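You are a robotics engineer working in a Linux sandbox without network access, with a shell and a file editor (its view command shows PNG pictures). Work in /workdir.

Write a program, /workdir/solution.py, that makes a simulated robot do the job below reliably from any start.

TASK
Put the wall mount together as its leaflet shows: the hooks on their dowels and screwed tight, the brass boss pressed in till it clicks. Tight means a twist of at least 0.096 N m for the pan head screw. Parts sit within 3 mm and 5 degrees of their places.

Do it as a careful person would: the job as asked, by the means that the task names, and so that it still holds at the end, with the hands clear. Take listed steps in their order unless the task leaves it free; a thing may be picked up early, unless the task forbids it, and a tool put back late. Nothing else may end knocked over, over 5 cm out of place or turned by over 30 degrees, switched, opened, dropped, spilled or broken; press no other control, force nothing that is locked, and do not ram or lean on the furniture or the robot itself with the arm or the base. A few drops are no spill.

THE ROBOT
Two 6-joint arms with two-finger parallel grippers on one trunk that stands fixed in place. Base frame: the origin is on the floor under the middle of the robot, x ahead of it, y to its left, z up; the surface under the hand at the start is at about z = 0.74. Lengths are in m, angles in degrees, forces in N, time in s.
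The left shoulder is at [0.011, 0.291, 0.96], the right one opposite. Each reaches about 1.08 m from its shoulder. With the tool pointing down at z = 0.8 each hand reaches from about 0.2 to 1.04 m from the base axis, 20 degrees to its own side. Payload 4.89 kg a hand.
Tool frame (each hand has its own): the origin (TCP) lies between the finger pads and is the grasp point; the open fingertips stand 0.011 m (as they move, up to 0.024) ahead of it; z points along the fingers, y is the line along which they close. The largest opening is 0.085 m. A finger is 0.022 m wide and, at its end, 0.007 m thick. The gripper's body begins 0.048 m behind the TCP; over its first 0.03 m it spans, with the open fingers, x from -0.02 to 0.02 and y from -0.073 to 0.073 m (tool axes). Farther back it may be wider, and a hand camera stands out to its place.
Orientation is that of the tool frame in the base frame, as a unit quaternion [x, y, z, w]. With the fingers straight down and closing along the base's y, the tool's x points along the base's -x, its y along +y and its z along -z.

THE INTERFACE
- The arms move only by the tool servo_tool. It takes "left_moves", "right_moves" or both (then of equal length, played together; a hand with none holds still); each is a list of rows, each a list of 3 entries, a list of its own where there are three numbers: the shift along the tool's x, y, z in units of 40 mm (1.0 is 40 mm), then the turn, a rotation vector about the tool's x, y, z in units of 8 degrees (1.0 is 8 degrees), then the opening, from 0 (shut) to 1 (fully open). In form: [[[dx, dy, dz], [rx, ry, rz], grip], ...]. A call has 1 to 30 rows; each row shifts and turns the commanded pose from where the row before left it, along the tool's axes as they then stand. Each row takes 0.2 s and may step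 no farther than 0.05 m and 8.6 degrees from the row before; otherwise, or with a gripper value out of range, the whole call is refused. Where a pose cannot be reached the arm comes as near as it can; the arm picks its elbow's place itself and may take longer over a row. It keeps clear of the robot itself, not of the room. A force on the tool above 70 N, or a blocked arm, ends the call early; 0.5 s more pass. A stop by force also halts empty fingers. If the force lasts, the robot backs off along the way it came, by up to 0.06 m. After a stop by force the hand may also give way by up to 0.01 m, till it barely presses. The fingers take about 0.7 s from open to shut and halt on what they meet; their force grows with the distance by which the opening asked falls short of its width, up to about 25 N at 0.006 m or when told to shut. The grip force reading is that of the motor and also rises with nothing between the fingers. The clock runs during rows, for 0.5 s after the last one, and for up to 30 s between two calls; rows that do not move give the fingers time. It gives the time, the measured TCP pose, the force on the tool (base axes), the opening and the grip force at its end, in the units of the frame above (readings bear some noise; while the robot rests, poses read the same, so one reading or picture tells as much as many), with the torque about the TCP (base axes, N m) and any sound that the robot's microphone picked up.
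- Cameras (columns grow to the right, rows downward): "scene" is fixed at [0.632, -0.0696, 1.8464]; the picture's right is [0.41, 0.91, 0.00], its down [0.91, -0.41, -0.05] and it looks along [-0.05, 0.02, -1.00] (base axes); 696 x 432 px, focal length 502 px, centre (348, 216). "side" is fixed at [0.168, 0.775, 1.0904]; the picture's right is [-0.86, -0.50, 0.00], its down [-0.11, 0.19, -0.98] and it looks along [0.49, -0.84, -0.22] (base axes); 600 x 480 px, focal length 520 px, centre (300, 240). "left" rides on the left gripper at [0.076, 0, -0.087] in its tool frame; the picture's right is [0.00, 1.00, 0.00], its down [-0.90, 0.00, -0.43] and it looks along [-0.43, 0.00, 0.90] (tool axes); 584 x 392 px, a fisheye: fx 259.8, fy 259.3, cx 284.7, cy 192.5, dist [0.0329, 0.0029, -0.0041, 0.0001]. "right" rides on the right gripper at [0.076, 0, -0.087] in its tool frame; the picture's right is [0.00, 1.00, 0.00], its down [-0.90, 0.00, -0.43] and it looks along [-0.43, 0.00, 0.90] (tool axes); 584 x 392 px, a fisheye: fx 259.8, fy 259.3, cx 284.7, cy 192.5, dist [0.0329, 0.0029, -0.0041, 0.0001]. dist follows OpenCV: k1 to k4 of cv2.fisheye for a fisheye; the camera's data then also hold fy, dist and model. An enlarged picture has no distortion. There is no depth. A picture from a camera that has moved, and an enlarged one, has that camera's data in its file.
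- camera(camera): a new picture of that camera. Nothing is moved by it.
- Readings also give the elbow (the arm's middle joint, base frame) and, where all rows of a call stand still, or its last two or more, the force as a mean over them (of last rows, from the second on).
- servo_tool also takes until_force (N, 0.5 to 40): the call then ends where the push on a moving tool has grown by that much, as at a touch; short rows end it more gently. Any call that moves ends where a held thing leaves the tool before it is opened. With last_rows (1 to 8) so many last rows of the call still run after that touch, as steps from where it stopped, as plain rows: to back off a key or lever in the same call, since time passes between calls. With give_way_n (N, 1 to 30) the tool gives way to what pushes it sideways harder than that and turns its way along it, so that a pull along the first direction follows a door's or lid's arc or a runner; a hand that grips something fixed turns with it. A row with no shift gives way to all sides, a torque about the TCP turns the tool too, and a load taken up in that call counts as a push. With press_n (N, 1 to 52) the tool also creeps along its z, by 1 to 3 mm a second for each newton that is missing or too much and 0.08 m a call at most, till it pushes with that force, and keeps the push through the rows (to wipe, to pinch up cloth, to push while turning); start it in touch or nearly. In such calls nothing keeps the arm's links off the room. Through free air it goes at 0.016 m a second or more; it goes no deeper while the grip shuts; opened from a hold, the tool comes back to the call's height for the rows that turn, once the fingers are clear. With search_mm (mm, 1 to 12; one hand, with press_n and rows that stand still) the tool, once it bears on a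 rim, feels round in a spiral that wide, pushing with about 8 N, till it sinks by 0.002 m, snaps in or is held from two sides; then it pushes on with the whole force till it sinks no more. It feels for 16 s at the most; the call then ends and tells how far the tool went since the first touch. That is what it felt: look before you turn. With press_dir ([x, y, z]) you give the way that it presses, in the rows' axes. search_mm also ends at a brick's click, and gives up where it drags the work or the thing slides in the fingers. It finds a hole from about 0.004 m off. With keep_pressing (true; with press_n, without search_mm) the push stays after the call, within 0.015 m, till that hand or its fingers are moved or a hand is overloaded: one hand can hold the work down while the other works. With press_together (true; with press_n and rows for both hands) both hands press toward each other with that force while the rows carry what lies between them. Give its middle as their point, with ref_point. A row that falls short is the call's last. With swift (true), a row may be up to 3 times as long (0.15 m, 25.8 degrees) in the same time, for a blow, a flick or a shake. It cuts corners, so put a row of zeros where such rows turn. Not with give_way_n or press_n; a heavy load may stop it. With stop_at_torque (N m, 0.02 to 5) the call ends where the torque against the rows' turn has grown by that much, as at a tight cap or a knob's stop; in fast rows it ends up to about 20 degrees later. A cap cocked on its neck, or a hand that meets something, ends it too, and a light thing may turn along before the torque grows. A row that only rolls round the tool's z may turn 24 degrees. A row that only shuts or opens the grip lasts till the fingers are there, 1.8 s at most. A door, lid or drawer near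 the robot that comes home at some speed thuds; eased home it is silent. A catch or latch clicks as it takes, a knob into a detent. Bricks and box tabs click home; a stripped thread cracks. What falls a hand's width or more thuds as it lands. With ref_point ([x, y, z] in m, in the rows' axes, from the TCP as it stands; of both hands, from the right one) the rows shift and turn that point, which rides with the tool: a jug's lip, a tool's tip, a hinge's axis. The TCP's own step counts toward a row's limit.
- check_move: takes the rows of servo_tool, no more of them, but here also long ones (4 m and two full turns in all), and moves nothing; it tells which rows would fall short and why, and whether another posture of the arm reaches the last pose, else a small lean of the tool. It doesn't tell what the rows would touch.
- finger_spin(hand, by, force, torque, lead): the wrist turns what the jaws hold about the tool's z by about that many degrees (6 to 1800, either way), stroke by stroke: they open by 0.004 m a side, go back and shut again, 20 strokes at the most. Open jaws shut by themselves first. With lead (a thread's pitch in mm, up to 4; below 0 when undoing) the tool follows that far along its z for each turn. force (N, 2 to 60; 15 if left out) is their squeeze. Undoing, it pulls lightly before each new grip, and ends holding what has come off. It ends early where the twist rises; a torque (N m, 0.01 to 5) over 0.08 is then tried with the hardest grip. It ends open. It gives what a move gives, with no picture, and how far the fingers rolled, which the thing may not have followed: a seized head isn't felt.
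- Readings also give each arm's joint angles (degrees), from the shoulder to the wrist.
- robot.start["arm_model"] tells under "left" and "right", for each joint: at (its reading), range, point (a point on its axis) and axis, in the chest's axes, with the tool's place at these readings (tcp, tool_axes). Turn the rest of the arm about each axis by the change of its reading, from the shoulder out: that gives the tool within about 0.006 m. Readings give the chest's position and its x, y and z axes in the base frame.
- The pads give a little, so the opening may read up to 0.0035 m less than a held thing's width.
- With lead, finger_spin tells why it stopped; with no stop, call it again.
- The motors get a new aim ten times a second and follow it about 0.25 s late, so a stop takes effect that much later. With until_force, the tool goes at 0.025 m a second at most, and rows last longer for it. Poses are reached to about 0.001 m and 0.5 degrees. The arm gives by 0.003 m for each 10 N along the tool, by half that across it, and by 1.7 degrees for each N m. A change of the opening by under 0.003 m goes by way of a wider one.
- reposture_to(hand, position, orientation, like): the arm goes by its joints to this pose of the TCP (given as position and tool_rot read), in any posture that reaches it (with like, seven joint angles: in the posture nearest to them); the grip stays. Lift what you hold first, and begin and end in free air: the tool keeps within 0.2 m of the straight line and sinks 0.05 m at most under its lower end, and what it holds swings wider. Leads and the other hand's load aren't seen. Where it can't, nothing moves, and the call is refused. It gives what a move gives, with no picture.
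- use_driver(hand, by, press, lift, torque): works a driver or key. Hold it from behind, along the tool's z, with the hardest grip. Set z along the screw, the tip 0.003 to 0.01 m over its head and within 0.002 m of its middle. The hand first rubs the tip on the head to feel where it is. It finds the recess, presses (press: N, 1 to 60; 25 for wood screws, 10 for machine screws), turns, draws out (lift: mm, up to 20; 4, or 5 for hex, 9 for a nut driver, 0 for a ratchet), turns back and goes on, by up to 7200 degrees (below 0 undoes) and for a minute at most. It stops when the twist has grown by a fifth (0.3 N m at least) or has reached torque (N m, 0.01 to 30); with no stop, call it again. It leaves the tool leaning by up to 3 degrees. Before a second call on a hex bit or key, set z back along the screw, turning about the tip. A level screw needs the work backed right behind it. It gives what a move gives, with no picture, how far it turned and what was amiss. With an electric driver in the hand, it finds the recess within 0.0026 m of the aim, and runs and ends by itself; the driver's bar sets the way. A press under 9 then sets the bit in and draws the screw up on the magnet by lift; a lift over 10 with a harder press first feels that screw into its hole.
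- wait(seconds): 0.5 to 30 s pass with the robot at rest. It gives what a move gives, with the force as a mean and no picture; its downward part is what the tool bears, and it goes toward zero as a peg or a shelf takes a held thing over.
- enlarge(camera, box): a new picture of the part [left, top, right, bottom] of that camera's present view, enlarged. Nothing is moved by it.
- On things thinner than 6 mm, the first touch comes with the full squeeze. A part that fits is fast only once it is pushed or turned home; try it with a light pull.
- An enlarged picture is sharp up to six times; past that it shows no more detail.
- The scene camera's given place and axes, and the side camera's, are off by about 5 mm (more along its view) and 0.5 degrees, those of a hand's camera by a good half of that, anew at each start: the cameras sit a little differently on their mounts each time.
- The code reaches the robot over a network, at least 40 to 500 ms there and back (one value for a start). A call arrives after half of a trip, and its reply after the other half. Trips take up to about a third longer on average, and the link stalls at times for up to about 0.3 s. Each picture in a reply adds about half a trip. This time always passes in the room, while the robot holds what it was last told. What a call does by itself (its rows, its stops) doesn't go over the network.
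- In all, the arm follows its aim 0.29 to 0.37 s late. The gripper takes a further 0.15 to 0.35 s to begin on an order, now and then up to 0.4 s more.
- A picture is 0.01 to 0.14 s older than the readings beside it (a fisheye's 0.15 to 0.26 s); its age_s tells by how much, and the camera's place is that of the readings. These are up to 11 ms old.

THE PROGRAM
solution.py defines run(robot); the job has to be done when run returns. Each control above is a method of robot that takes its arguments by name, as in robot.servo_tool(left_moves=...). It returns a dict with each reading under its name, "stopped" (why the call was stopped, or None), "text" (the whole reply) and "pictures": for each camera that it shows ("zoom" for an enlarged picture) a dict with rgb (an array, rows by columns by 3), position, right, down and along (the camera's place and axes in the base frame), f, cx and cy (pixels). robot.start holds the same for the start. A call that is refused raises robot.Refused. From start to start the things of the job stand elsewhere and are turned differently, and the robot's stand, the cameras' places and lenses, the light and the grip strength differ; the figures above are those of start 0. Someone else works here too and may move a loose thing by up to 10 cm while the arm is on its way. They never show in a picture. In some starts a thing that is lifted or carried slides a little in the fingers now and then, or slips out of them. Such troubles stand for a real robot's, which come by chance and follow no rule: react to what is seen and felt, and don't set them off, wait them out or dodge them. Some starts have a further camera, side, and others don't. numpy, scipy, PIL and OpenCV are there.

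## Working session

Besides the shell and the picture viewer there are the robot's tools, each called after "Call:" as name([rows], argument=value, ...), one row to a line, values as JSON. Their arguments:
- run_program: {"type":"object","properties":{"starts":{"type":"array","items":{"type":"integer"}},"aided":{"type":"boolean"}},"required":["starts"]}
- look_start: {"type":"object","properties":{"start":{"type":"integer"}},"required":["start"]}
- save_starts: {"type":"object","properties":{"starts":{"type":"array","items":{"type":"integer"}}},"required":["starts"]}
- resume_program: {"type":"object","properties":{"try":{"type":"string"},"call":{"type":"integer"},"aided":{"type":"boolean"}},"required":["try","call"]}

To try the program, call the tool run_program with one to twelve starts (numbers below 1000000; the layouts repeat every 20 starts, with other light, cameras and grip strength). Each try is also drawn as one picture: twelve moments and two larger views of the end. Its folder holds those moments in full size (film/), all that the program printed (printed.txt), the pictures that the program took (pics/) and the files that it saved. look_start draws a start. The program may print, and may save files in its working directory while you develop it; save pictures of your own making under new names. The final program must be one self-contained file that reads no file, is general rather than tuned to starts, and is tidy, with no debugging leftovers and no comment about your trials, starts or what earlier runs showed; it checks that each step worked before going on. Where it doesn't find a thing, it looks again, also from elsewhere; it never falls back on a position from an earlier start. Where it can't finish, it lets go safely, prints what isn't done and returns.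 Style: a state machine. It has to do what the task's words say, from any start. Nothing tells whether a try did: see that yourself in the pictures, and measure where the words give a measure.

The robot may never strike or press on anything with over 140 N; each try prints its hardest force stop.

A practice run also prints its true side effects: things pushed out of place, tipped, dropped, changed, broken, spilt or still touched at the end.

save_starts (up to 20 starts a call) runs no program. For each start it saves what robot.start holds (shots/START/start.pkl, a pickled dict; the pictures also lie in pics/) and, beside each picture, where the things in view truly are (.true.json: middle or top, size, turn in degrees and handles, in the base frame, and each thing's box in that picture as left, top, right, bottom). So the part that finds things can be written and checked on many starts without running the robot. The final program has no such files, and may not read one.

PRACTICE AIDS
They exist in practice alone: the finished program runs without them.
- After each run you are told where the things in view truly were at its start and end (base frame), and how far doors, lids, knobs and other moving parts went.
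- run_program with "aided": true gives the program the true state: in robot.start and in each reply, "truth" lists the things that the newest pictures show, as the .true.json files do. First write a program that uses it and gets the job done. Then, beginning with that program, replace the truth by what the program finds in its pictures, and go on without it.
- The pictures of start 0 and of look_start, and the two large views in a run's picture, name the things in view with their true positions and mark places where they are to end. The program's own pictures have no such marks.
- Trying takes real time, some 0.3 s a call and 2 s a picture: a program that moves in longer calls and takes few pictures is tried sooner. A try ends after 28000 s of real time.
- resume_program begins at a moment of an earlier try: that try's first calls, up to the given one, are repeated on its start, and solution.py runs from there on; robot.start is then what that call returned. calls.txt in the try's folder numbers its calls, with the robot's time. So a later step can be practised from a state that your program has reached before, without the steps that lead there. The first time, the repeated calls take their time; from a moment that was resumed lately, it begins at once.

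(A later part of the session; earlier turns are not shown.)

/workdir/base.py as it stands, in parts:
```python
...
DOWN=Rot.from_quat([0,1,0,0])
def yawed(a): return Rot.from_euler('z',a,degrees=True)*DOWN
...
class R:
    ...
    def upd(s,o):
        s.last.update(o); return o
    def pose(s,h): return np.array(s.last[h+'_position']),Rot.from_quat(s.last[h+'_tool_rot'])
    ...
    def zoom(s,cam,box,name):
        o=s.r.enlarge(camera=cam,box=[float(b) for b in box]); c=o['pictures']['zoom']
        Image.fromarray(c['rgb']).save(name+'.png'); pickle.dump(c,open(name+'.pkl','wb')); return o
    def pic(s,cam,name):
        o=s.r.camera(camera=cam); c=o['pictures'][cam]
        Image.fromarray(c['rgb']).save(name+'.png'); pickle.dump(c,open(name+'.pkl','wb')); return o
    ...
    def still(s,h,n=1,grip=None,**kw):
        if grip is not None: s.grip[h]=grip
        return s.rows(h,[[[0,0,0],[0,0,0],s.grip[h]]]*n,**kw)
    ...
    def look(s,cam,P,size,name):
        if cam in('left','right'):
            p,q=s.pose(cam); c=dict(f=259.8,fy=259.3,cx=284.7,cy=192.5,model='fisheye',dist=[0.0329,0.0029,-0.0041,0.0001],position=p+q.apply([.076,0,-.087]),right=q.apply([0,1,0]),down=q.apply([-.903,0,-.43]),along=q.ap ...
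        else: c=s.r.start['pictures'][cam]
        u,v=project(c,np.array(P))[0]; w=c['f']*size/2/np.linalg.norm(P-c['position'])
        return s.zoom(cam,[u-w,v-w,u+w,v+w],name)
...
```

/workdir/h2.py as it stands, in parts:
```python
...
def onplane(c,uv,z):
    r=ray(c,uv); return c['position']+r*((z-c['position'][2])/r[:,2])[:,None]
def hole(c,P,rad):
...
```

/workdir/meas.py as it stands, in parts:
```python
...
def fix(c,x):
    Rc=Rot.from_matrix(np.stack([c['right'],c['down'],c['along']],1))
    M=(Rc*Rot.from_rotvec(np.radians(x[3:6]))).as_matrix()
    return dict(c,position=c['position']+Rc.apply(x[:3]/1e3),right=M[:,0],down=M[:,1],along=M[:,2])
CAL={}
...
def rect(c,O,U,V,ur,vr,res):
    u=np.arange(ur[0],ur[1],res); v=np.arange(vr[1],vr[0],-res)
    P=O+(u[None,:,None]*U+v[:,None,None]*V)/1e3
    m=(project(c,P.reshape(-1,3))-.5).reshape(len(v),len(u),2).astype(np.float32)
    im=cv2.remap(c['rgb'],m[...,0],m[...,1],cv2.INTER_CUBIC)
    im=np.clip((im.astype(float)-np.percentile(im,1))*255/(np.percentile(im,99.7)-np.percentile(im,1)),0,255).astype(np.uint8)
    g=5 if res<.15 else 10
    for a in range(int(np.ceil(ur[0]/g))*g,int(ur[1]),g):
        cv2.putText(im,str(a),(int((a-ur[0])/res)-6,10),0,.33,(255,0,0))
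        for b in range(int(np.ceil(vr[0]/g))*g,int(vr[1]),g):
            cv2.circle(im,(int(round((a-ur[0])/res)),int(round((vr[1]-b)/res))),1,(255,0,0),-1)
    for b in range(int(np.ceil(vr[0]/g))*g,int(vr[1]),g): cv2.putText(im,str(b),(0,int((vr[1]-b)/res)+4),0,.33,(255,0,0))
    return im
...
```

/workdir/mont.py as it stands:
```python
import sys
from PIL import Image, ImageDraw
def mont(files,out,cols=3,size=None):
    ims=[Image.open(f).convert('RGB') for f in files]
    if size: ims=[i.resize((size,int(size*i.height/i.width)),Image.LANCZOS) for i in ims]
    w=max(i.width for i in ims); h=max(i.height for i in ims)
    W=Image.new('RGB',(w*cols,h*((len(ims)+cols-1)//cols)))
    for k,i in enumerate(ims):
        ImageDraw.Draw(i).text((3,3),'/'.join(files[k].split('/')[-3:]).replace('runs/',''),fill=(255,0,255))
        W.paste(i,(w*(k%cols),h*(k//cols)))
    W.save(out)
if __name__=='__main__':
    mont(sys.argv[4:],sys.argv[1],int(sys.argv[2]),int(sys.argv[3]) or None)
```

Call:
resume_program(try="007_start0", call=248, aided=true)

```text
start 0: the program ran to its end; ended at 512 s after 40 calls; force stops 0; side effects: mount driver is still touched; picture: runs/008_start0/film.png
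truly, at the start (base frame, m): beech dowel middle [0.58, -0.092, 0.767], turned 28.0 degrees; pine hook middle [0.653, 0.241, 0.788], turned -91.0 degrees; beech dowel middle [0.775, 0.162, 0.767], turned -18.0 degrees; pine hook middle [0.832, 0.3, 0.788], turned -7.0 degrees; pan head screw middle [0.53, -0.368, 0.766], turned 156.0 degrees; pan head screw middle [0.591, -0.401, 0.766], turned 75.0 degrees; brass boss middle [0.684, -0.385, 0.762], turned -14.0 degrees; pointed oiled plaque middle [0.713, -0.05, 0.761], turned -90.0 degrees; wall mount project board middle [0.788, -0.05, 0.771], turned -90.0 degrees; amber screwdriver middle [0.778, -0.379, 0.837], turned -90.0 degrees; wall mount leaflet middle [0.95, -0.05, 0.885], turned -90.0 degrees
truly, at the end (base frame, m): beech dowel middle [0.719, -0.122, 0.771], turned 26.0 degrees; pine hook middle [0.703, 0.021, 0.807], turned -90.0 degrees; beech dowel middle [0.718, 0.022, 0.771], turned -11.0 degrees; pine hook middle [0.704, -0.119, 0.807], turned -99.0 degrees; pan head screw middle [0.682, 0.021, 0.79], turned 139.0 degrees; pan head screw middle [0.684, -0.115, 0.79], turned 105.0 degrees; brass boss middle [0.684, -0.385, 0.762], turned -14.0 degrees; amber screwdriver middle [0.664, -0.14, 0.856], turned -72.0 degrees; pointed oiled plaque middle [0.713, -0.05, 0.761], turned -90.0 degrees; wall mount project board middle [0.788, -0.05, 0.771], turned -90.0 degrees; wall mount leaflet middle [0.95, -0.05, 0.885], turned -90.0 degrees; folded blue t-shirt middle [0.797, 0.579, 0.75], turned -91.0 degrees; folded blue t-shirt middle [0.799, 0.587, 0.771], turned -89.0 degrees
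0, 55), ([0.683, -0.122, 0.79], 82.0, 54), ([0.674, -0.124, 0.888], -90.0, 0)]
drive 349.4 [0.6731, -0.1231, 0.9261] [-0.068, 0.998, 0.003, 0.005] F [-0.3, -0.2, -0.8] T [0.03, -0.01, -0.03] w 0.0279 24.8 the bit has found no recess ['turned: 0.0']
the bit has found no recess ['stopped', 'text', 'time_s', 'chest position', 'chest axes', '8.39 times; it has an f, cx and cy of its own', 'truth', 'pictures', 'arm_model', 'turned']
[([0.673, -0.123, 0.868], -82.0, 1)] [([0.682, 0.021, 0.79], 140.0, 55), ([0.681, -0.119, 0.791], 90.0, 43), ([0.673, -0.123, 0.868], -82.0, 1)] [([0.703, 0.021, 0.807], -90.0, 0), ([0.703, -0.121, 0.807], -92.0, 0)] [([0.713, -0.05, 0.761], -90.0, 0)]
drive 412.7 [0.6705, -0.1271, 0.9262] [-0.136, 0.991, 0.005, 0.004] F [-0.1, -0.1, -0.3] T [0.0, 0.02, -0.04] w 0.0279 24.7 the bit has found no recess ['turned: 0.0']
the bit has found no recess ['stopped', 'text', 'time_s', 'chest position', 'chest axes', '8.39 times; it has an f, cx and cy of its own', 'truth', 'pictures', 'arm_model', 'turned']
[([0.668, -0.127, 0.868], -74.0, 4)] [([0.682, 0.021, 0.79], 140.0, 55), ([0.682, -0.121, 0.79], 116.0, 54), ([0.668, -0.127, 0.868], -74.0, 4)] [([0.703, 0.021, 0.807], -90.0, 0), ([0.702, -0.123, 0.807], -89.0, 0)] [([0.713, -0.05, 0.761], -90.0, 0)]
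drive 448.4 [0.6674, -0.1349, 0.926] [0.749, 0.662, -0.003, 0.005] F [-0.3, 0.7, 0.4] T [0.01, 0.02, 0.04] w 0.0279 25.0 the bit has slid off the head ['turned: 144.0']
the bit has slid off the head ['stopped', 'text', 'time_s', 'chest position', 'chest axes', '8.39 times; it has an f, cx and cy of its own', 'truth', 'pictures', 'arm_model', 'turned']
[([0.668, -0.132, 0.868], 173.0, 4)] [([0.682, 0.021, 0.79], 139.0, 55), ([0.684, -0.115, 0.79], 105.0, 55), ([0.668, -0.132, 0.868], 173.0, 4)] [([0.703, 0.021, 0.807], -90.0, 0), ([0.704, -0.119, 0.807], -99.0, 0)] [([0.713, -0.05, 0.761], -90.0, 0)]
drive 511.6 [0.6671, -0.1389, 0.9136] [-0.152, 0.988, 0.003, 0.006] F [0.0, -0.3, -0.7] T [-0.01, -0.03, -0.02] w 0.0279 24.9 the bit has found no recess ['turned: 0.0']
the bit has found no recess ['stopped', 'text', 'time_s', 'chest position', 'chest axes', '8.39 times; it has an f, cx and cy of its own', 'truth', 'pictures', 'arm_model', 'turned']
[([0.664, -0.14, 0.856], -72.0, 6)] [([0.682, 0.021, 0.79], 139.0, 55), ([0.684, -0.115, 0.79], 105.0, 55), ([0.664, -0.14, 0.856], -72.0, 6)] [([0.703, 0.021, 0.807], -90.0, 0), ([0.704, -0.119, 0.807], -99.0, 0)] [([0.713, -0.05, 0.761], -90.0, 0)]
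```

```bash
cd /workdir; d=$(ls -d runs/* | tail -1); cat $d/printed.txt | cut -c1-700;  python3 mont.py v/a.png 4 340 $d/a?.png $d/b?.png
```

```text
shut 271.2 [0.778, -0.3787, 0.8953] [0.0, 1.0, -0.001, 0.0] F [1.0, 0.3, 0.2] T [0.02, -0.02, -0.03] w 0.0279 25.2  []
up 273.2 [0.7784, -0.3826, 1.0017] [0.0, 1.0, -0.001, 0.0] F [0.3, -0.2, -0.3] T [0.0, -0.03, 0.0] w 0.0279 24.9  []
[([0.778, -0.383, 0.943], -90.0, 1)]
[([0.674, -0.124, 0.888], -90.0, 0)] [([0.682, 0.021, 0.79], 140.0, 55), ([0.683, -0.122, 0.79], 82.0, 54), ([0.674, -0.124, 0.888], -90.0, 0)]
drive 349.4 [0.6731, -0.1231, 0.9261] [-0.068, 0.998, 0.003, 0.005] F [-0.3, -0.2, -0.8] T [0.03, -0.01, -0.03] w 0.0279 24.8 the bit has found no recess ['turned: 0.0']
the bit has found no recess ['stopped', 'text', 'time_s', 'chest position', 'chest axes', '8.39 times; it has an f, cx and cy of its own', 'truth', 'pictures', 'arm_model', 'turned']
[([0.673, -0.123, 0.868], -82.0, 1)] [([0.682, 0.021, 0.79], 140.0, 55), ([0.681, -0.119, 0.791], 90.0, 43), ([0.673, -0.123, 0.868], -82.0, 1)] [([0.703, 0.021, 0.807], -90.0, 0), ([0.703, -0.121, 0.807], -92.0, 0)] [([0.713, -0.05, 0.761], -90.0, 0)]
drive 412.7 [0.6705, -0.1271, 0.9262] [-0.136, 0.991, 0.005, 0.004] F [-0.1, -0.1, -0.3] T [0.0, 0.02, -0.04] w 0.0279 24.7 the bit has found no recess ['turned: 0.0']
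the bit has found no recess ['stopped', 'text', 'time_s', 'chest position', 'chest axes', '8.39 times; it has an f, cx and cy of its own', 'truth', 'pictures', 'arm_model', 'turned']
[([0.668, -0.127, 0.868], -74.0, 4)] [([0.682, 0.021, 0.79], 140.0, 55), ([0.682, -0.121, 0.79], 116.0, 54), ([0.668, -0.127, 0.868], -74.0, 4)] [([0.703, 0.021, 0.807], -90.0, 0), ([0.702, -0.123, 0.807], -89.0, 0)] [([0.713, -0.05, 0.761], -90.0, 0)]
drive 448.4 [0.6674, -0.1349, 0.926] [0.749, 0.662, -0.003, 0.005] F [-0.3, 0.7, 0.4] T [0.01, 0.02, 0.04] w 0.0279 25.0 the bit has slid off the head ['turned: 144.0']
the bit has slid off the head ['stopped', 'text', 'time_s', 'chest position', 'chest axes', '8.39 times; it has an f, cx and cy of its own', 'truth', 'pictures', 'arm_model', 'turned']
[([0.668, -0.132, 0.868], 173.0, 4)] [([0.682, 0.021, 0.79], 139.0, 55), ([0.684, -0.115, 0.79], 105.0, 55), ([0.668, -0.132, 0.868], 173.0, 4)] [([0.703, 0.021, 0.807], -90.0, 0), ([0.704, -0.119, 0.807], -99.0, 0)] [([0.713, -0.05, 0.761], -90.0, 0)]
drive 511.6 [0.6671, -0.1389, 0.9136] [-0.152, 0.988, 0.003, 0.006] F [0.0, -0.3, -0.7] T [-0.01, -0.03, -0.02] w 0.0279 24.9 the bit has found no recess ['turned: 0.0']
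the bit has found no recess ['stopped', 'text', 'time_s', 'chest position', 'chest axes', '8.39 times; it has an f, cx and cy of its own', 'truth', 'pictures', 'arm_model', 'turned']
[([0.664, -0.14, 0.856], -72.0, 6)] [([0.682, 0.021, 0.79], 139.0, 55), ([0.684, -0.115, 0.79], 105.0, 55), ([0.664, -0.14, 0.856], -72.0, 6)] [([0.703, 0.021, 0.807], -90.0, 0), ([0.704, -0.119, 0.807], -99.0, 0)] [([0.713, -0.05, 0.761], -90.0, 0)]
```

View /workdir/v/a.png

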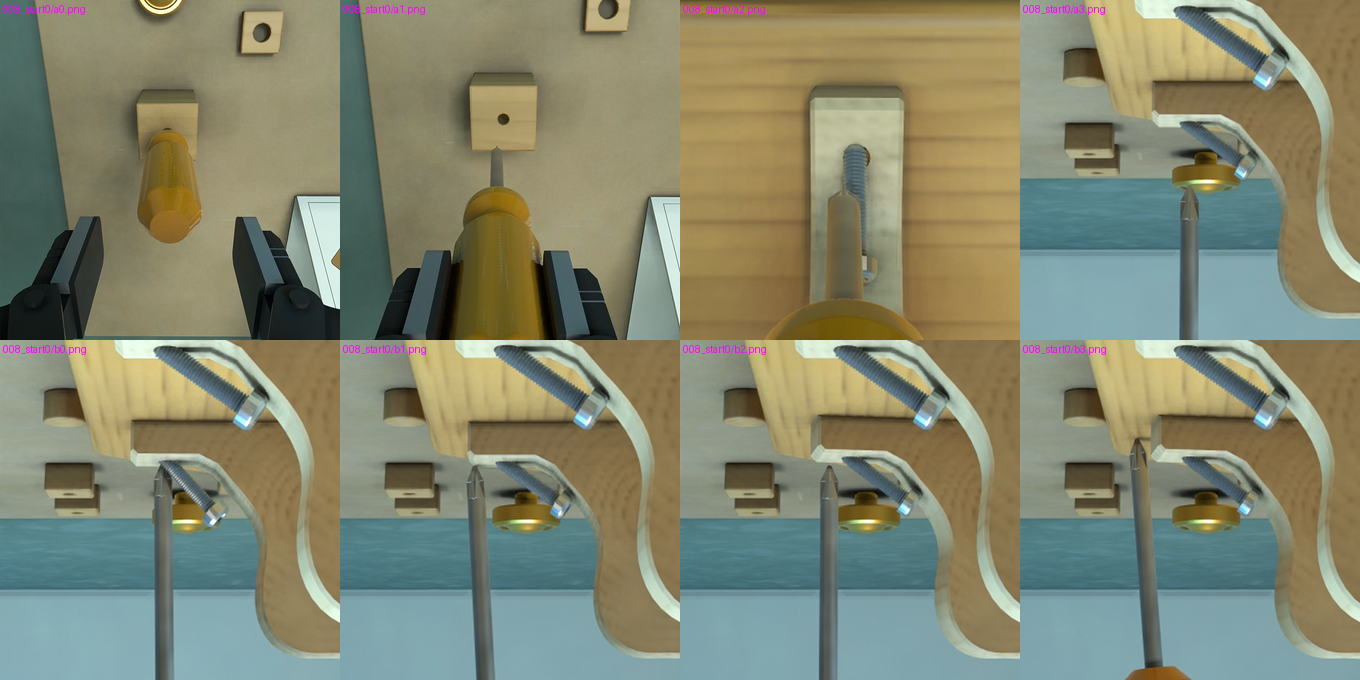

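```bash
cd /workdir; ls runs/008_start0 runs/008_start0/pics runs/008_start0/film | tr '\n' ' '; head -5 runs/008_start0/calls.txt; tail -45 runs/008_start0/calls.txt | head -12;  tail -4 runs/007_start0/calls.txt; ls -l --time-style=full-iso runs/00[5678]*/solution.py runs/00[5678]*/film.png e[4567].py
```

```text
runs/008_start0: a0.pkl a0.png a1.pkl a1.png a2.pkl a2.png a3.pkl a3.png b0.pkl b0.png b1.pkl b1.png b2.pkl b2.png b3.pkl b3.png calls.txt film film.png pics printed.txt solution.py  runs/008_start0/film: 00_0s.png 01_23s.png 02_40s.png 03_63s.png 04_86s.png 05_109s.png 06_128s.png 07_159s.png 08_201s.png 09_253s.png 10_349s.png 11_512s.png  runs/008_start0/pics: 283_zoom.json 283_zoom.png 291_zoom.json 291_zoom.png 301_zoom.json 301_zoom.png 316_zoom.json 316_zoom.png 317_zoom.json 317_zoom.png 320_zoom.json 320_zoom.png 323_zoom.json 323_zoom.png 326_zoom.json 326_zoom.png 329_zoom.json 329_zoom.png 1 1.7 s servo_tool
2 2.9 s servo_tool
3 3.8 s servo_tool
4 4.6 s servo_tool
5 5.4 s servo_tool
244 252.7 s servo_tool
245 252.7 s enlarge
246 254.3 s servo_tool
247 255.5 s servo_tool
248 255.6 s enlarge
249 256.8 s wait
250 258.0 s servo_tool
251 260.1 s servo_tool
252 261.1 s servo_tool
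253 261.9 s servo_tool
254 262.7 s servo_tool
255 263.6 s servo_tool
245 253.3 s enlarge
246 254.9 s servo_tool
247 256.1 s servo_tool
248 256.2 s enlarge
-rw-r--r-- 1 agent agent    1244 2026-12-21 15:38:31.226456527 +0000 e4.py
-rw-r--r-- 1 agent agent    1474 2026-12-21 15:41:05.714462768 +0000 e5.py
-rw-r--r-- 1 agent agent    2847 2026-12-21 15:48:07.090479790 +0000 e6.py
-rw-r--r-- 1 agent agent     890 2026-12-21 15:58:51.046505802 +0000 e7.py
-rw-r--r-- 1 agent agent 1419217 1970-01-01 00:00:00.000000000 +0000 runs/005_start0/film.png
-rw-r--r-- 1 agent agent    4441 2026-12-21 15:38:53.307948710 +0000 runs/005_start0/solution.py
-rw-r--r-- 1 agent agent 1792294 1970-01-01 00:00:00.000000000 +0000 runs/006_start0/film.png
-rw-r--r-- 1 agent agent    4671 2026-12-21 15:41:27.760632822 +0000 runs/006_start0/solution.py
-rw-r--r-- 1 agent agent 1783348 1970-01-01 00:00:00.000000000 +0000 runs/007_start0/film.png
-rw-r--r-- 1 agent agent    7470 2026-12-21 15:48:39.120003988 +0000 runs/007_start0/solution.py
-rw-r--r-- 1 agent agent 1805099 1970-01-01 00:00:00.000000000 +0000 runs/008_start0/film.png
-rw-r--r-- 1 agent agent    6102 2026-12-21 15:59:18.802506924 +0000 runs/008_start0/solution.py
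```

View /workdir/runs/008_start0/film.png

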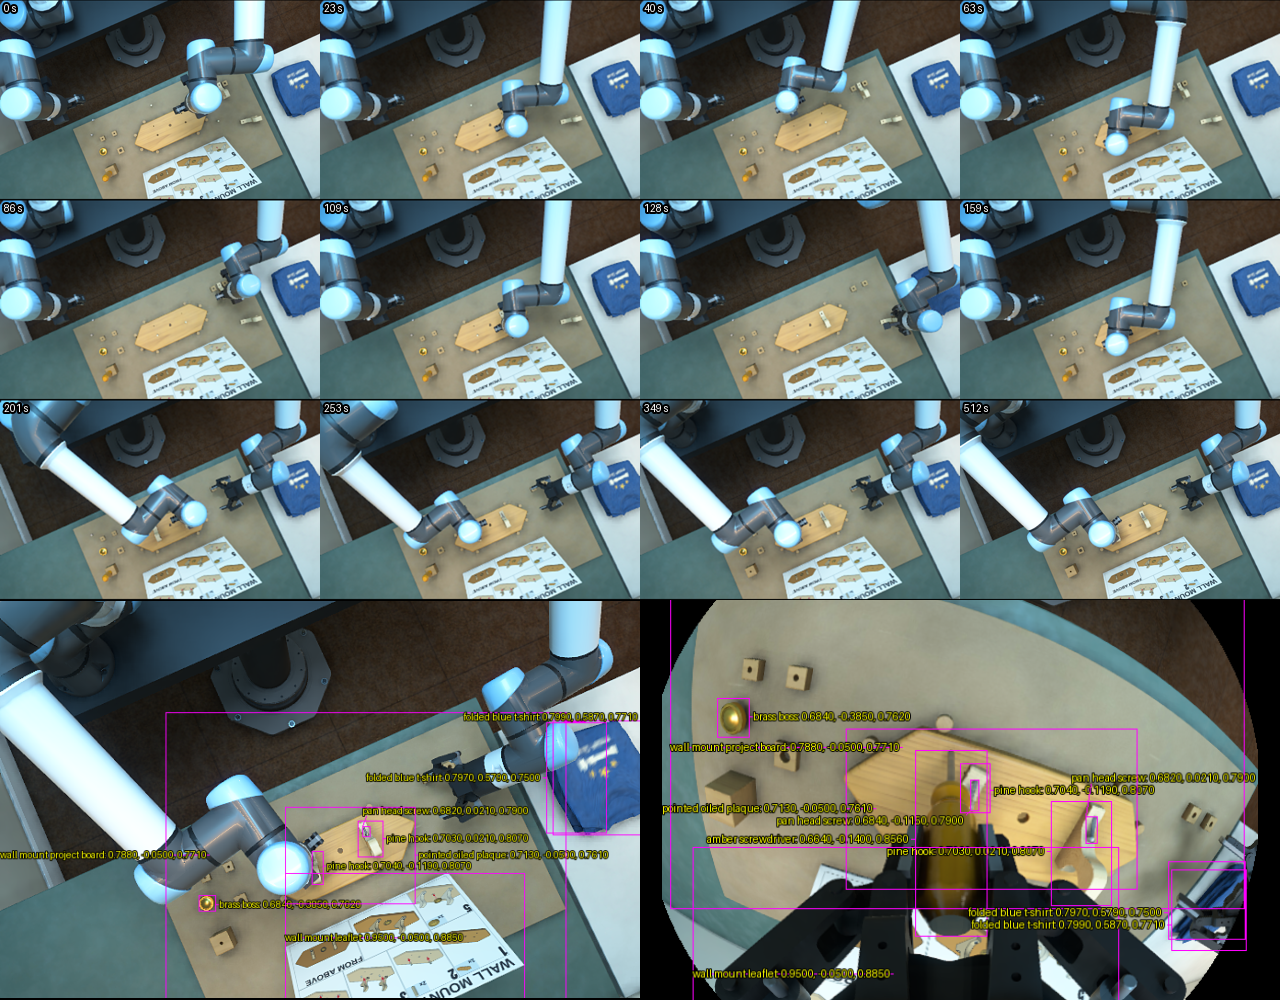

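```bash
cd /workdir; cat > e8.py <<'E'
def both(r,T):
    rows={}; 
    N=1
    for h,(p,q) in T.items():
        p0,q0=r.pose(h); N=max(N,int(np.ceil(max(np.linalg.norm(p-p0)/.048,np.degrees((q0.inv()*q).magnitude())/8.4))))
    for h,(p,q) in T.items():
        p0,q0=r.pose(h); rv=(q0.inv()*q).as_rotvec()
        rows[h+'_moves']=[[list((q0*Rot.from_rotvec(rv*i/N)).inv().apply((p-p0)/N)/.04),list(np.degrees(rv)/N/8),r.grip[h]] for i in range(N)]+[[[0,0,0],[0,0,0],r.grip[h]]]
    o=r.upd(r.r.servo_tool(**rows)); print(o['stopped'],[(r.pose(h)[0]-T[h][0]).round(4) for h in T])
def run(robot):
    r=R(robot); A=np.array
    P=A([t['centre'] for t in robot.start['truth'] if 'plaque' in t['name']][0])
    first=abs(robot.start['left_position'][0]-.6448)<.002 and abs(robot.start['left_position'][1]-.052)<.002
    q=Rot.from_euler('y',-20,degrees=True)*DOWN
    both(r,{'left':(A([P[0]-.15,P[1]+.33,1.076]),q),'right':(A([P[0]-.15,P[1]-.33,1.076]),q)})
    r.pic('scene','scene')
    box=[185,13,385,213]
    r.zoom('left',box,'t0'); r.zoom('right',box,'t3')
    both(r,{'left':(A([P[0]-.15,P[1]+.1,1.076]),q)}); r.zoom('left',box,'t1')
    both(r,{'left':(A([P[0]-.15,P[1]+.33,1.076]),q),'right':(A([P[0]-.15,P[1]-.1,1.076]),q)}); r.zoom('right',box,'t2')
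    if first:
        both(r,{'left':(A([.6,.15,1.0]),DOWN),'right':(A([.6,-.3,1.05]),Rot.from_euler('x',64,degrees=True)*yawed(90))})
        r.look('right',A([.6,.15,1.08]),.34,'g0')
        both(r,{'left':(A([.6,.15,1.0]),yawed(90))})
        for k,g in enumerate((1.,.55,.3,0.)):
            r.still('left',1,g); r.look('right',A([.6,.15,1.06]),.24,f'g{k+1}'); pickle.dump({a:b for a,b in r.last.items() if a not in('pictures','truth')},open(f'gl{k+1}.pkl','wb'))
E
cat base.py h2.py e8.py > solution.py
```

```text
(no output)
```

Call:
run_program(starts=[0,3,4,5,7,11], aided=true)

```text
start 0: the program ran to its end; ended at 22 s after 19 calls; force stops 0; side effects: none; picture: runs/009_start0/film.png
truly, at the start (base frame, m): beech dowel middle [0.58, -0.092, 0.767], turned 28.0 degrees; pine hook middle [0.653, 0.241, 0.788], turned -91.0 degrees; beech dowel middle [0.775, 0.162, 0.767], turned -18.0 degrees; pine hook middle [0.832, 0.3, 0.788], turned -7.0 degrees; pan head screw middle [0.53, -0.368, 0.766], turned 156.0 degrees; pan head screw middle [0.591, -0.401, 0.766], turned 75.0 degrees; brass boss middle [0.684, -0.385, 0.762], turned -14.0 degrees; pointed oiled plaque middle [0.713, -0.05, 0.761], turned -90.0 degrees; wall mount project board middle [0.788, -0.05, 0.771], turned -90.0 degrees; amber screwdriver middle [0.778, -0.379, 0.837], turned -90.0 degrees; wall mount leaflet middle [0.95, -0.05, 0.885], turned -90.0 degrees
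truly, at the end (base frame, m): beech dowel middle [0.58, -0.092, 0.767], turned 28.0 degrees; pine hook middle [0.653, 0.241, 0.788], turned -91.0 degrees; beech dowel middle [0.775, 0.162, 0.767], turned -18.0 degrees; pine hook middle [0.832, 0.3, 0.788], turned -7.0 degrees; pan head screw middle [0.53, -0.368, 0.766], turned 156.0 degrees; pan head screw middle [0.591, -0.401, 0.766], turned 75.0 degrees; brass boss middle [0.684, -0.385, 0.762], turned -14.0 degrees; amber screwdriver middle [0.778, -0.379, 0.837], turned -90.0 degrees; pointed oiled plaque middle [0.713, -0.05, 0.761], turned -90.0 degrees; wall mount project board middle [0.788, -0.05, 0.771], turned -90.0 degrees; wall mount leaflet middle [0.95, -0.05, 0.885], turned -90.0 degrees
None [array([-0.,  0.,  0.]), array([0., 0., 0.])]
None [array([ 0., -0., -0.])]
None [array([0., 0., 0.]), array([ 0., -0., -0.])]
None [array([-0., -0., -0.]), array([-0., -0.,  0.])]
None [array([-0., -0., -0.])]

start 3: the program ran to its end; ended at 8 s after 8 calls; force stops 0; side effects: none; picture: runs/009_start3/film.png
truly, at the start (base frame, m): beech dowel middle [0.502, 0.19, 0.767], turned -24.0 degrees; pine hook middle [0.725, 0.282, 0.788], turned -88.0 degrees; beech dowel middle [0.786, 0.287, 0.767], turned -94.0 degrees; pine hook middle [0.527, 0.419, 0.788], turned 59.0 degrees; pan head screw middle [0.612, -0.263, 0.766], turned -6.0 degrees; pan head screw middle [0.695, -0.217, 0.766], turned -61.0 degrees; brass boss middle [0.549, -0.118, 0.762], turned -126.0 degrees; amber screwdriver middle [0.728, -0.279, 0.837], turned -90.0 degrees; pointed oiled plaque middle [0.663, 0.05, 0.761], turned -90.0 degrees; wall mount project board middle [0.738, 0.05, 0.771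], turned -90.0 degrees
truly, at the end (base frame, m): beech dowel middle [0.502, 0.19, 0.767], turned -24.0 degrees; pine hook middle [0.725, 0.282, 0.788], turned -88.0 degrees; beech dowel middle [0.786, 0.287, 0.767], turned -94.0 degrees; pine hook middle [0.527, 0.419, 0.788], turned 59.0 degrees; pan head screw middle [0.612, -0.263, 0.766], turned -6.0 degrees; pan head screw middle [0.695, -0.217, 0.766], turned -61.0 degrees; brass boss middle [0.549, -0.118, 0.762], turned -126.0 degrees; pointed oiled plaque middle [0.663, 0.05, 0.761], turned -90.0 degrees; amber screwdriver middle [0.728, -0.279, 0.837], turned -90.0 degrees; wall mount project board middle [0.738, 0.05, 0.771], turned -90.0 degrees
None [array([ 0., -0.,  0.]), array([ 0., -0., -0.])]
None [array([-0.,  0., -0.])]
None [array([ 0.,  0., -0.]), array([0., 0., 0.])]

start 4: the program ran to its end; ended at 8 s after 8 calls; force stops 0; side effects: none; picture: runs/009_start4/film.png
truly, at the start (base frame, m): beech dowel middle [0.368, 0.151, 0.767], turned 59.0 degrees; pine hook middle [0.36, 0.248, 0.788], turned -106.0 degrees; beech dowel middle [0.397, 0.349, 0.767], turned -92.0 degrees; pine hook middle [0.581, 0.227, 0.788], turned 30.0 degrees; pan head screw middle [0.512, -0.335, 0.766], turned -60.0 degrees; pan head screw middle [0.32, -0.102, 0.766], turned -56.0 degrees; brass boss middle [0.359, -0.019, 0.762], turned 89.0 degrees; amber screwdriver middle [0.528, -0.379, 0.837], turned -90.0 degrees; wall mount leaflet middle [0.7, -0.05, 0.885], turned -90.0 degrees; pointed oiled plaque middle [0.463, -0.05, 0.761], turned -90.0 degrees; wall mount project board middle [0.538, -0.05, 0.771], turned -90.0 degrees; folded blue t-shirt middle [0.549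, 0.587, 0.771], turned -89.0 degrees; folded blue t-shirt middle [0.547, 0.579, 0.75], turned -91.0 degrees
truly, at the end (base frame, m): beech dowel middle [0.368, 0.151, 0.767], turned 59.0 degrees; pine hook middle [0.36, 0.248, 0.788], turned -106.0 degrees; beech dowel middle [0.397, 0.349, 0.767], turned -92.0 degrees; pine hook middle [0.581, 0.227, 0.788], turned 30.0 degrees; pan head screw middle [0.512, -0.335, 0.766], turned -60.0 degrees; pan head screw middle [0.32, -0.102, 0.766], turned -56.0 degrees; brass boss middle [0.359, -0.019, 0.762], turned 89.0 degrees; pointed oiled plaque middle [0.463, -0.05, 0.761], turned -90.0 degrees; amber screwdriver middle [0.528, -0.379, 0.837], turned -90.0 degrees; wall mount project board middle [0.538, -0.05, 0.771], turned -90.0 degrees
None [array([-0.,  0., -0.]), array([ 0.,  0., -0.])]
None [array([0., 0., 0.])]
None [array([ 0., -0., -0.]), array([0., 0., 0.])]

start 5: the program ran to its end; ended at 10 s after 8 calls; force stops 0; side effects: none; picture: runs/009_start5/film.png
truly, at the start (base frame, m): beech dowel middle [0.672, 0.153, 0.767], turned -81.0 degrees; pine hook middle [0.86, 0.175, 0.788], turned 83.0 degrees; beech dowel middle [0.722, 0.336, 0.755], turned 46.0 degrees; pine hook middle [0.605, 0.124, 0.788], turned 25.0 degrees; pan head screw middle [0.688, -0.408, 0.766], turned 81.0 degrees; pan head screw middle [0.539, -0.121, 0.766], turned -112.0 degrees; brass boss middle [0.562, -0.463, 0.762], turned 139.0 degrees; amber screwdriver middle [0.778, -0.429, 0.837], turned -90.0 degrees; pointed oiled plaque middle [0.713, -0.1, 0.761], turned -90.0 degrees; wall mount project board middle [0.788, -0.1, 0.771], turned -90.0 degrees; folded blue t-shirt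 middle [0.799, 0.537, 0.771], turned -89.0 degrees; folded blue t-shirt middle [0.797, 0.529, 0.75], turned -91.0 degrees
truly, at the end (base frame, m): beech dowel middle [0.672, 0.153, 0.767], turned -81.0 degrees; pine hook middle [0.86, 0.175, 0.788], turned 83.0 degrees; beech dowel middle [0.722, 0.336, 0.755], turned 46.0 degrees; pine hook middle [0.605, 0.124, 0.788], turned 25.0 degrees; pan head screw middle [0.688, -0.408, 0.766], turned 81.0 degrees; pan head screw middle [0.539, -0.121, 0.766], turned -112.0 degrees; brass boss middle [0.562, -0.463, 0.762], turned 139.0 degrees; pointed oiled plaque middle [0.713, -0.1, 0.761], turned -90.0 degrees; amber screwdriver middle [0.778, -0.429, 0.837], turned -90.0 degrees; wall mount project board middle [0.788, -0.1, 0.771], turned -90.0 degrees
None [array([-0.,  0., -0.]), array([-0., -0.,  0.])]
None [array([ 0., -0., -0.])]
None [array([-0.,  0.,  0.]), array([ 0.,  0., -0.])]

start 7: the program ran to its end; ended at 11 s after 8 calls; force stops 0; side effects: none; picture: runs/009_start7/film.png
truly, at the start (base frame, m): beech dowel middle [0.816, 0.285, 0.767], turned 81.0 degrees; pine hook middle [0.792, 0.141, 0.788], turned -115.0 degrees; beech dowel middle [0.612, 0.288, 0.767], turned 33.0 degrees; pine hook middle [0.593, 0.149, 0.788], turned -12.0 degrees; pan head screw middle [0.594, -0.168, 0.766], turned 102.0 degrees; pan head screw middle [0.606, -0.488, 0.766], turned -40.0 degrees; brass boss middle [0.802, -0.337, 0.762], turned 33.0 degrees; amber screwdriver middle [0.778, -0.429, 0.837], turned -90.0 degrees; pointed oiled plaque middle [0.713, -0.1, 0.761], turned -90.0 degrees; wall mount project board middle [0.788, -0.1, 0.771], turned -90.0 degrees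; wall mount leaflet middle [0.95, -0.1, 0.885], turned -90.0 degrees
truly, at the end (base frame, m): beech dowel middle [0.816, 0.285, 0.767], turned 81.0 degrees; pine hook middle [0.792, 0.141, 0.788], turned -115.0 degrees; beech dowel middle [0.612, 0.288, 0.767], turned 33.0 degrees; pine hook middle [0.593, 0.149, 0.788], turned -12.0 degrees; pan head screw middle [0.594, -0.168, 0.766], turned 102.0 degrees; pan head screw middle [0.606, -0.488, 0.766], turned -40.0 degrees; brass boss middle [0.802, -0.337, 0.762], turned 33.0 degrees; pointed oiled plaque middle [0.713, -0.1, 0.761], turned -90.0 degrees; amber screwdriver middle [0.778, -0.429, 0.837], turned -90.0 degrees; wall mount project board middle [0.788, -0.1, 0.771], turned -90.0 degrees
None [array([0., 0., 0.]), array([-0., -0., -0.])]
None [array([ 0.,  0., -0.])]
None [array([-0.,  0., -0.]), array([0., 0., 0.])]

start 11: the program ran to its end; ended at 10 s after 8 calls; force stops 0; side effects: none; picture: runs/009_start11/film.png
truly, at the start (base frame, m): beech dowel middle [0.776, 0.164, 0.767], turned 160.0 degrees; pine hook middle [0.87, 0.188, 0.788], turned 79.0 degrees; beech dowel middle [0.602, 0.209, 0.767], turned -102.0 degrees; pine hook middle [0.623, 0.039, 0.788], turned 3.0 degrees; pan head screw middle [0.756, -0.426, 0.766], turned -83.0 degrees; pan head screw middle [0.72, -0.45, 0.766], turned -103.0 degrees; brass boss middle [0.628, -0.371, 0.762], turned 130.0 degrees; amber screwdriver middle [0.828, -0.429, 0.837], turned -90.0 degrees; pointed oiled plaque middle [0.763, -0.1, 0.761], turned -90.0 degrees; wall mount project board middle [0.838, -0.1, 0.771], turned -90.0 degrees
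truly, at the end (base frame, m): beech dowel middle [0.776, 0.164, 0.767], turned 160.0 degrees; pine hook middle [0.87, 0.188, 0.788], turned 79.0 degrees; beech dowel middle [0.602, 0.209, 0.767], turned -102.0 degrees; pine hook middle [0.623, 0.039, 0.788], turned 3.0 degrees; pan head screw middle [0.756, -0.426, 0.766], turned -83.0 degrees; pan head screw middle [0.72, -0.45, 0.766], turned -103.0 degrees; brass boss middle [0.628, -0.371, 0.762], turned 130.0 degrees; pointed oiled plaque middle [0.763, -0.1, 0.761], turned -90.0 degrees; amber screwdriver middle [0.828, -0.429, 0.837], turned -90.0 degrees; wall mount project board middle [0.838, -0.1, 0.771], turned -90.0 degrees
None [array([ 0., -0.,  0.]), array([-0., -0., -0.])]
None [array([ 0., -0., -0.])]
None [array([-0.,  0., -0.]), array([0., 0., 0.])]
```

```bash
cd /workdir; ls -l --time-style=full-iso runs/0{09,1?}*/solution.py  runs/0{09,1?}*/t2.pkl;  python3 mont.py v/a.png 4 380 runs/*_start4/t?.png runs/*_start7/t?.png runs/*_start3/t?.png
```

```text
-rw-r--r-- 1 agent agent    6905 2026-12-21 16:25:49.413737590 +0000 runs/009_start0/solution.py
-rw-r--r-- 1 agent agent 1023688 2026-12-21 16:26:16.586572275 +0000 runs/009_start0/t2.pkl
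-rw-r--r-- 1 agent agent    6905 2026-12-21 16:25:50.956454553 +0000 runs/009_start11/solution.py
-rw-r--r-- 1 agent agent 1023688 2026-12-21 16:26:16.546572273 +0000 runs/009_start11/t2.pkl
-rw-r--r-- 1 agent agent    6905 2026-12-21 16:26:29.860000622 +0000 runs/009_start3/solution.py
-rw-r--r-- 1 agent agent 1023688 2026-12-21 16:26:54.516329130 +0000 runs/009_start3/t2.pkl
-rw-r--r-- 1 agent agent    6905 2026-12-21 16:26:31.111995704 +0000 runs/009_start4/solution.py
-rw-r--r-- 1 agent agent 1023688 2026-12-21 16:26:55.048553876 +0000 runs/009_start4/t2.pkl
-rw-r--r-- 1 agent agent    6905 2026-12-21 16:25:50.585765348 +0000 runs/009_start5/solution.py
-rw-r--r-- 1 agent agent 1023688 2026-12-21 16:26:18.211818878 +0000 runs/009_start5/t2.pkl
-rw-r--r-- 1 agent agent    6905 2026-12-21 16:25:50.399988459 +0000 runs/009_start7/solution.py
-rw-r--r-- 1 agent agent 1023688 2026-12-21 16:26:17.487325872 +0000 runs/009_start7/t2.pklls: cannot access 'runs/01?*/solution.py': No such file or directory
ls: cannot access 'runs/01?*/t2.pkl': No such file or directory
```

View /workdir/v/a.png

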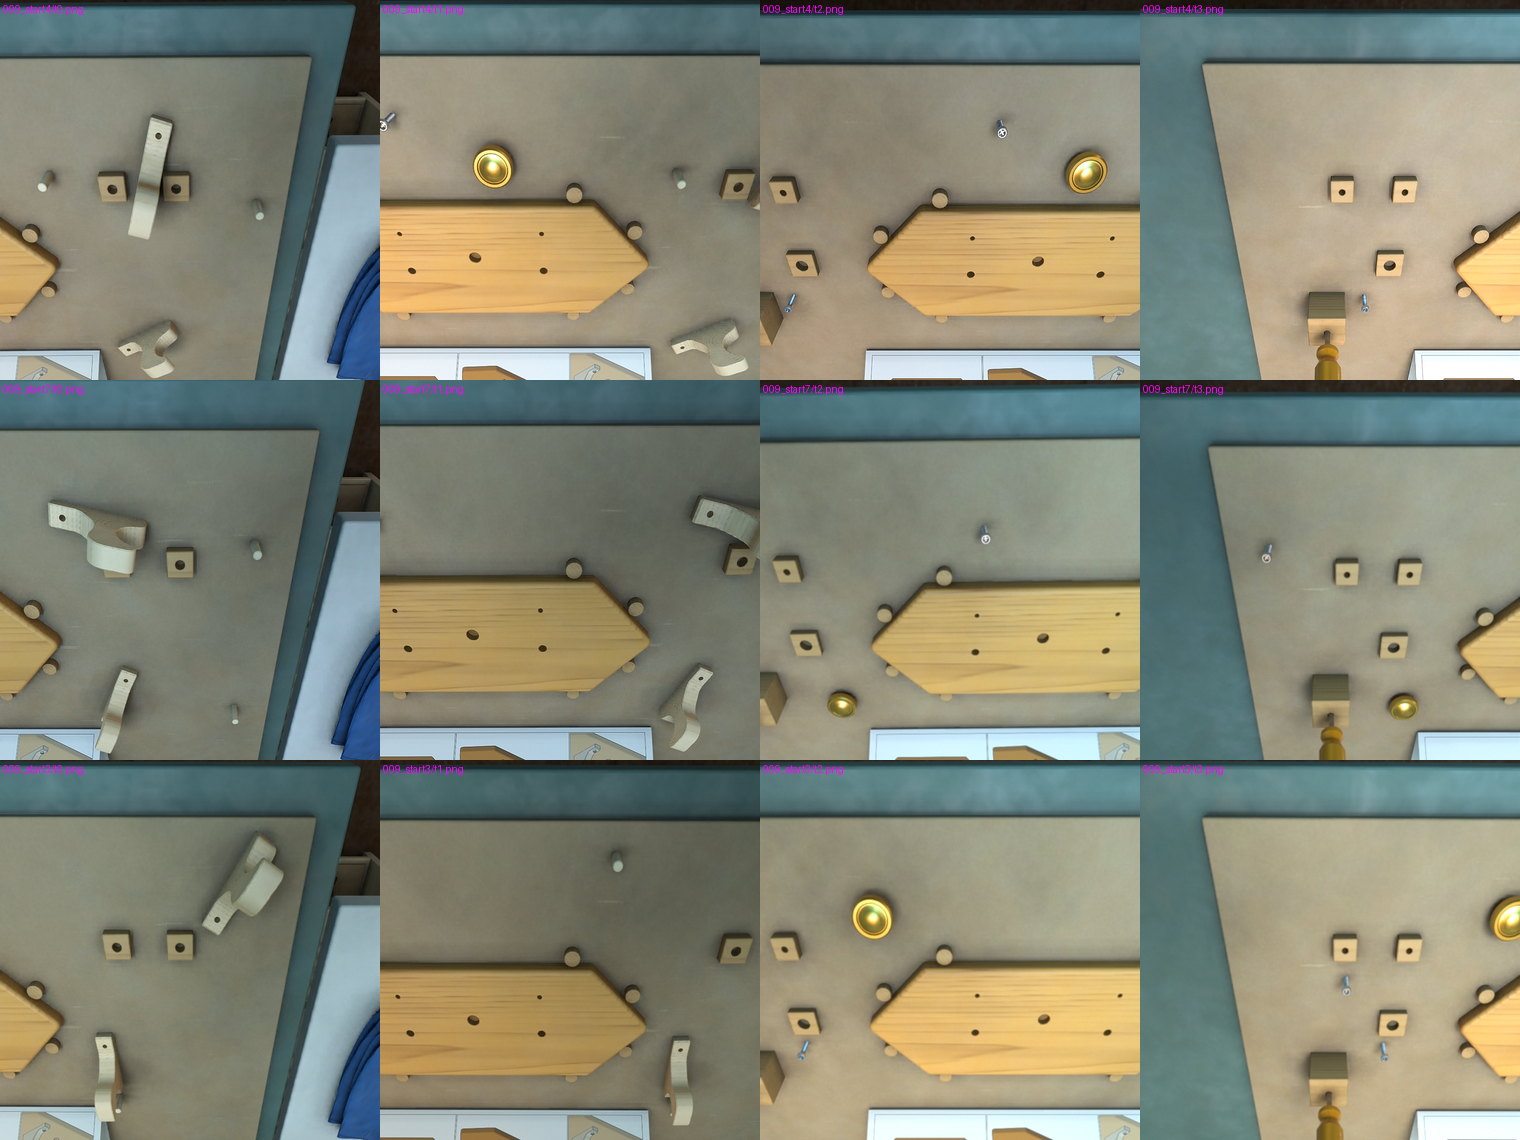

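```bash
cd /workdir; cat > m2.py <<'E'
from meas import *
d='runs/009_start0/'
ims=[]
c=fix(pickle.load(open(d+'g0.pkl','rb')),CAL['right'])
Z=np.array([0,0,1.])
ims.append(rect(c,np.array([.6,.15,1.0]),np.array([-1.,0,0]),Z,(-70,130),(-30,240),.4))
for k in (1,2,4):
    c=fix(pickle.load(open(d+f'g{k}.pkl','rb')),CAL['right']); L=pickle.load(open(d+f'gl{k}.pkl','rb')); print(L['left_position'],L['left_grip_width'])
    ims.append(rect(c,np.array(L['left_position']),np.array([-1.,0,0]),Z,(-80,80),(-30,240),.4))
Image.fromarray(np.hstack(ims)).save('v/a.png')
E
sed -i 's/g=5 if res<.15 else 10/g=5 if res<.15 else 10 if res<.35 else 20/' meas.py; python3 m2.py
```

```text
[0.5999, 0.1493, 0.9992] 0.0852
[0.5999, 0.1493, 0.9992] 0.0472
[0.5999, 0.1493, 0.9992] 0.0
```

View /workdir/v/a.png

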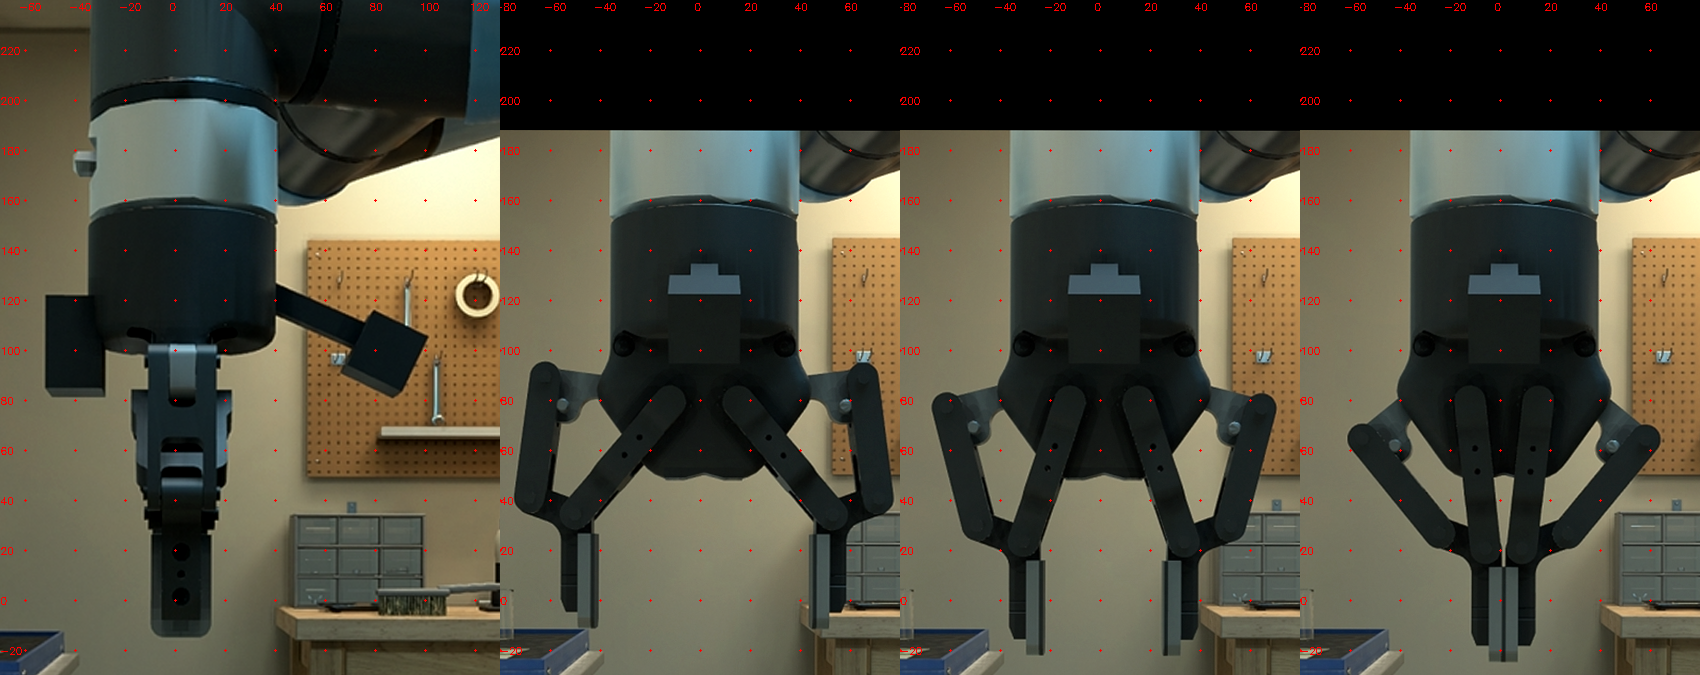

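```bash
cd /workdir; cat > m3.py <<'E'
from meas import *
ims=[]
d='runs/009_start0/'
X=np.array([1.,0,0]);Y=np.array([0,1.,0]);Z=np.array([0,0,1.])
c=fix(pickle.load(open(d+'t1.pkl','rb')),CAL['left'])
a=rect(c,np.array([.713,-.05,.765]),Y,X,(90,300),(-115,100),.3)
c=fix(pickle.load(open(d+'t3.pkl','rb')),CAL['right'])
b=rect(c,np.array([.713,-.05,.762]),Y,X,(-390,-150),(-115,100),.3)
Image.fromarray(np.hstack([a,b])).save('v/a.png')
for n,h,pts in (('t0','left',[(-85,266,.0625),(-85,316,.0625)]),('t3','right',[(-85,-255,.04),(-85,-305,.04),(0,-255,.1),(65,-330,.05)])):
  for z in (.760,.764):
    c=fix(pickle.load(open(d+n+'.pkl','rb')),CAL[h])
    for x,y,r in pts[:3]:
        o=hole(c,np.array([.713+x/1e3,-.05+y/1e3,z]),{.0625:.0045,.04:.003,.1:.0065}[r])
        if o: print(n,z,(onplane(c,o[0],z)[0]-[.713,-.05,0])*1e3,o[1]*1e3)
E
python3 m3.py
```

```text
t0 0.76 [-84.19 259.08 760.  ] 4.653041056722512
t0 0.76 [-84.03 319.69 760.  ] 4.672632646579111
t0 0.764 [-86.02 259.85 764.  ] 4.603206086827538
t0 0.764 [-85.85 319.81 764.  ] 4.622414356468261
t3 0.76 [ -84.05 -253.83  760.  ] 3.1910699967019553
t3 0.76 [ -83.89 -314.54  760.  ] 3.1055830849915784
t3 0.76 [  -0.07 -259.29  760.  ] 6.752408815897726
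t3 0.764 [ -85.86 -254.65  764.  ] 3.156258339909326
t3 0.764 [ -85.72 -314.4   764.  ] 2.8374275948274694
t3 0.764 [  -2.78 -260.05  764.  ] 6.679939733923418
```

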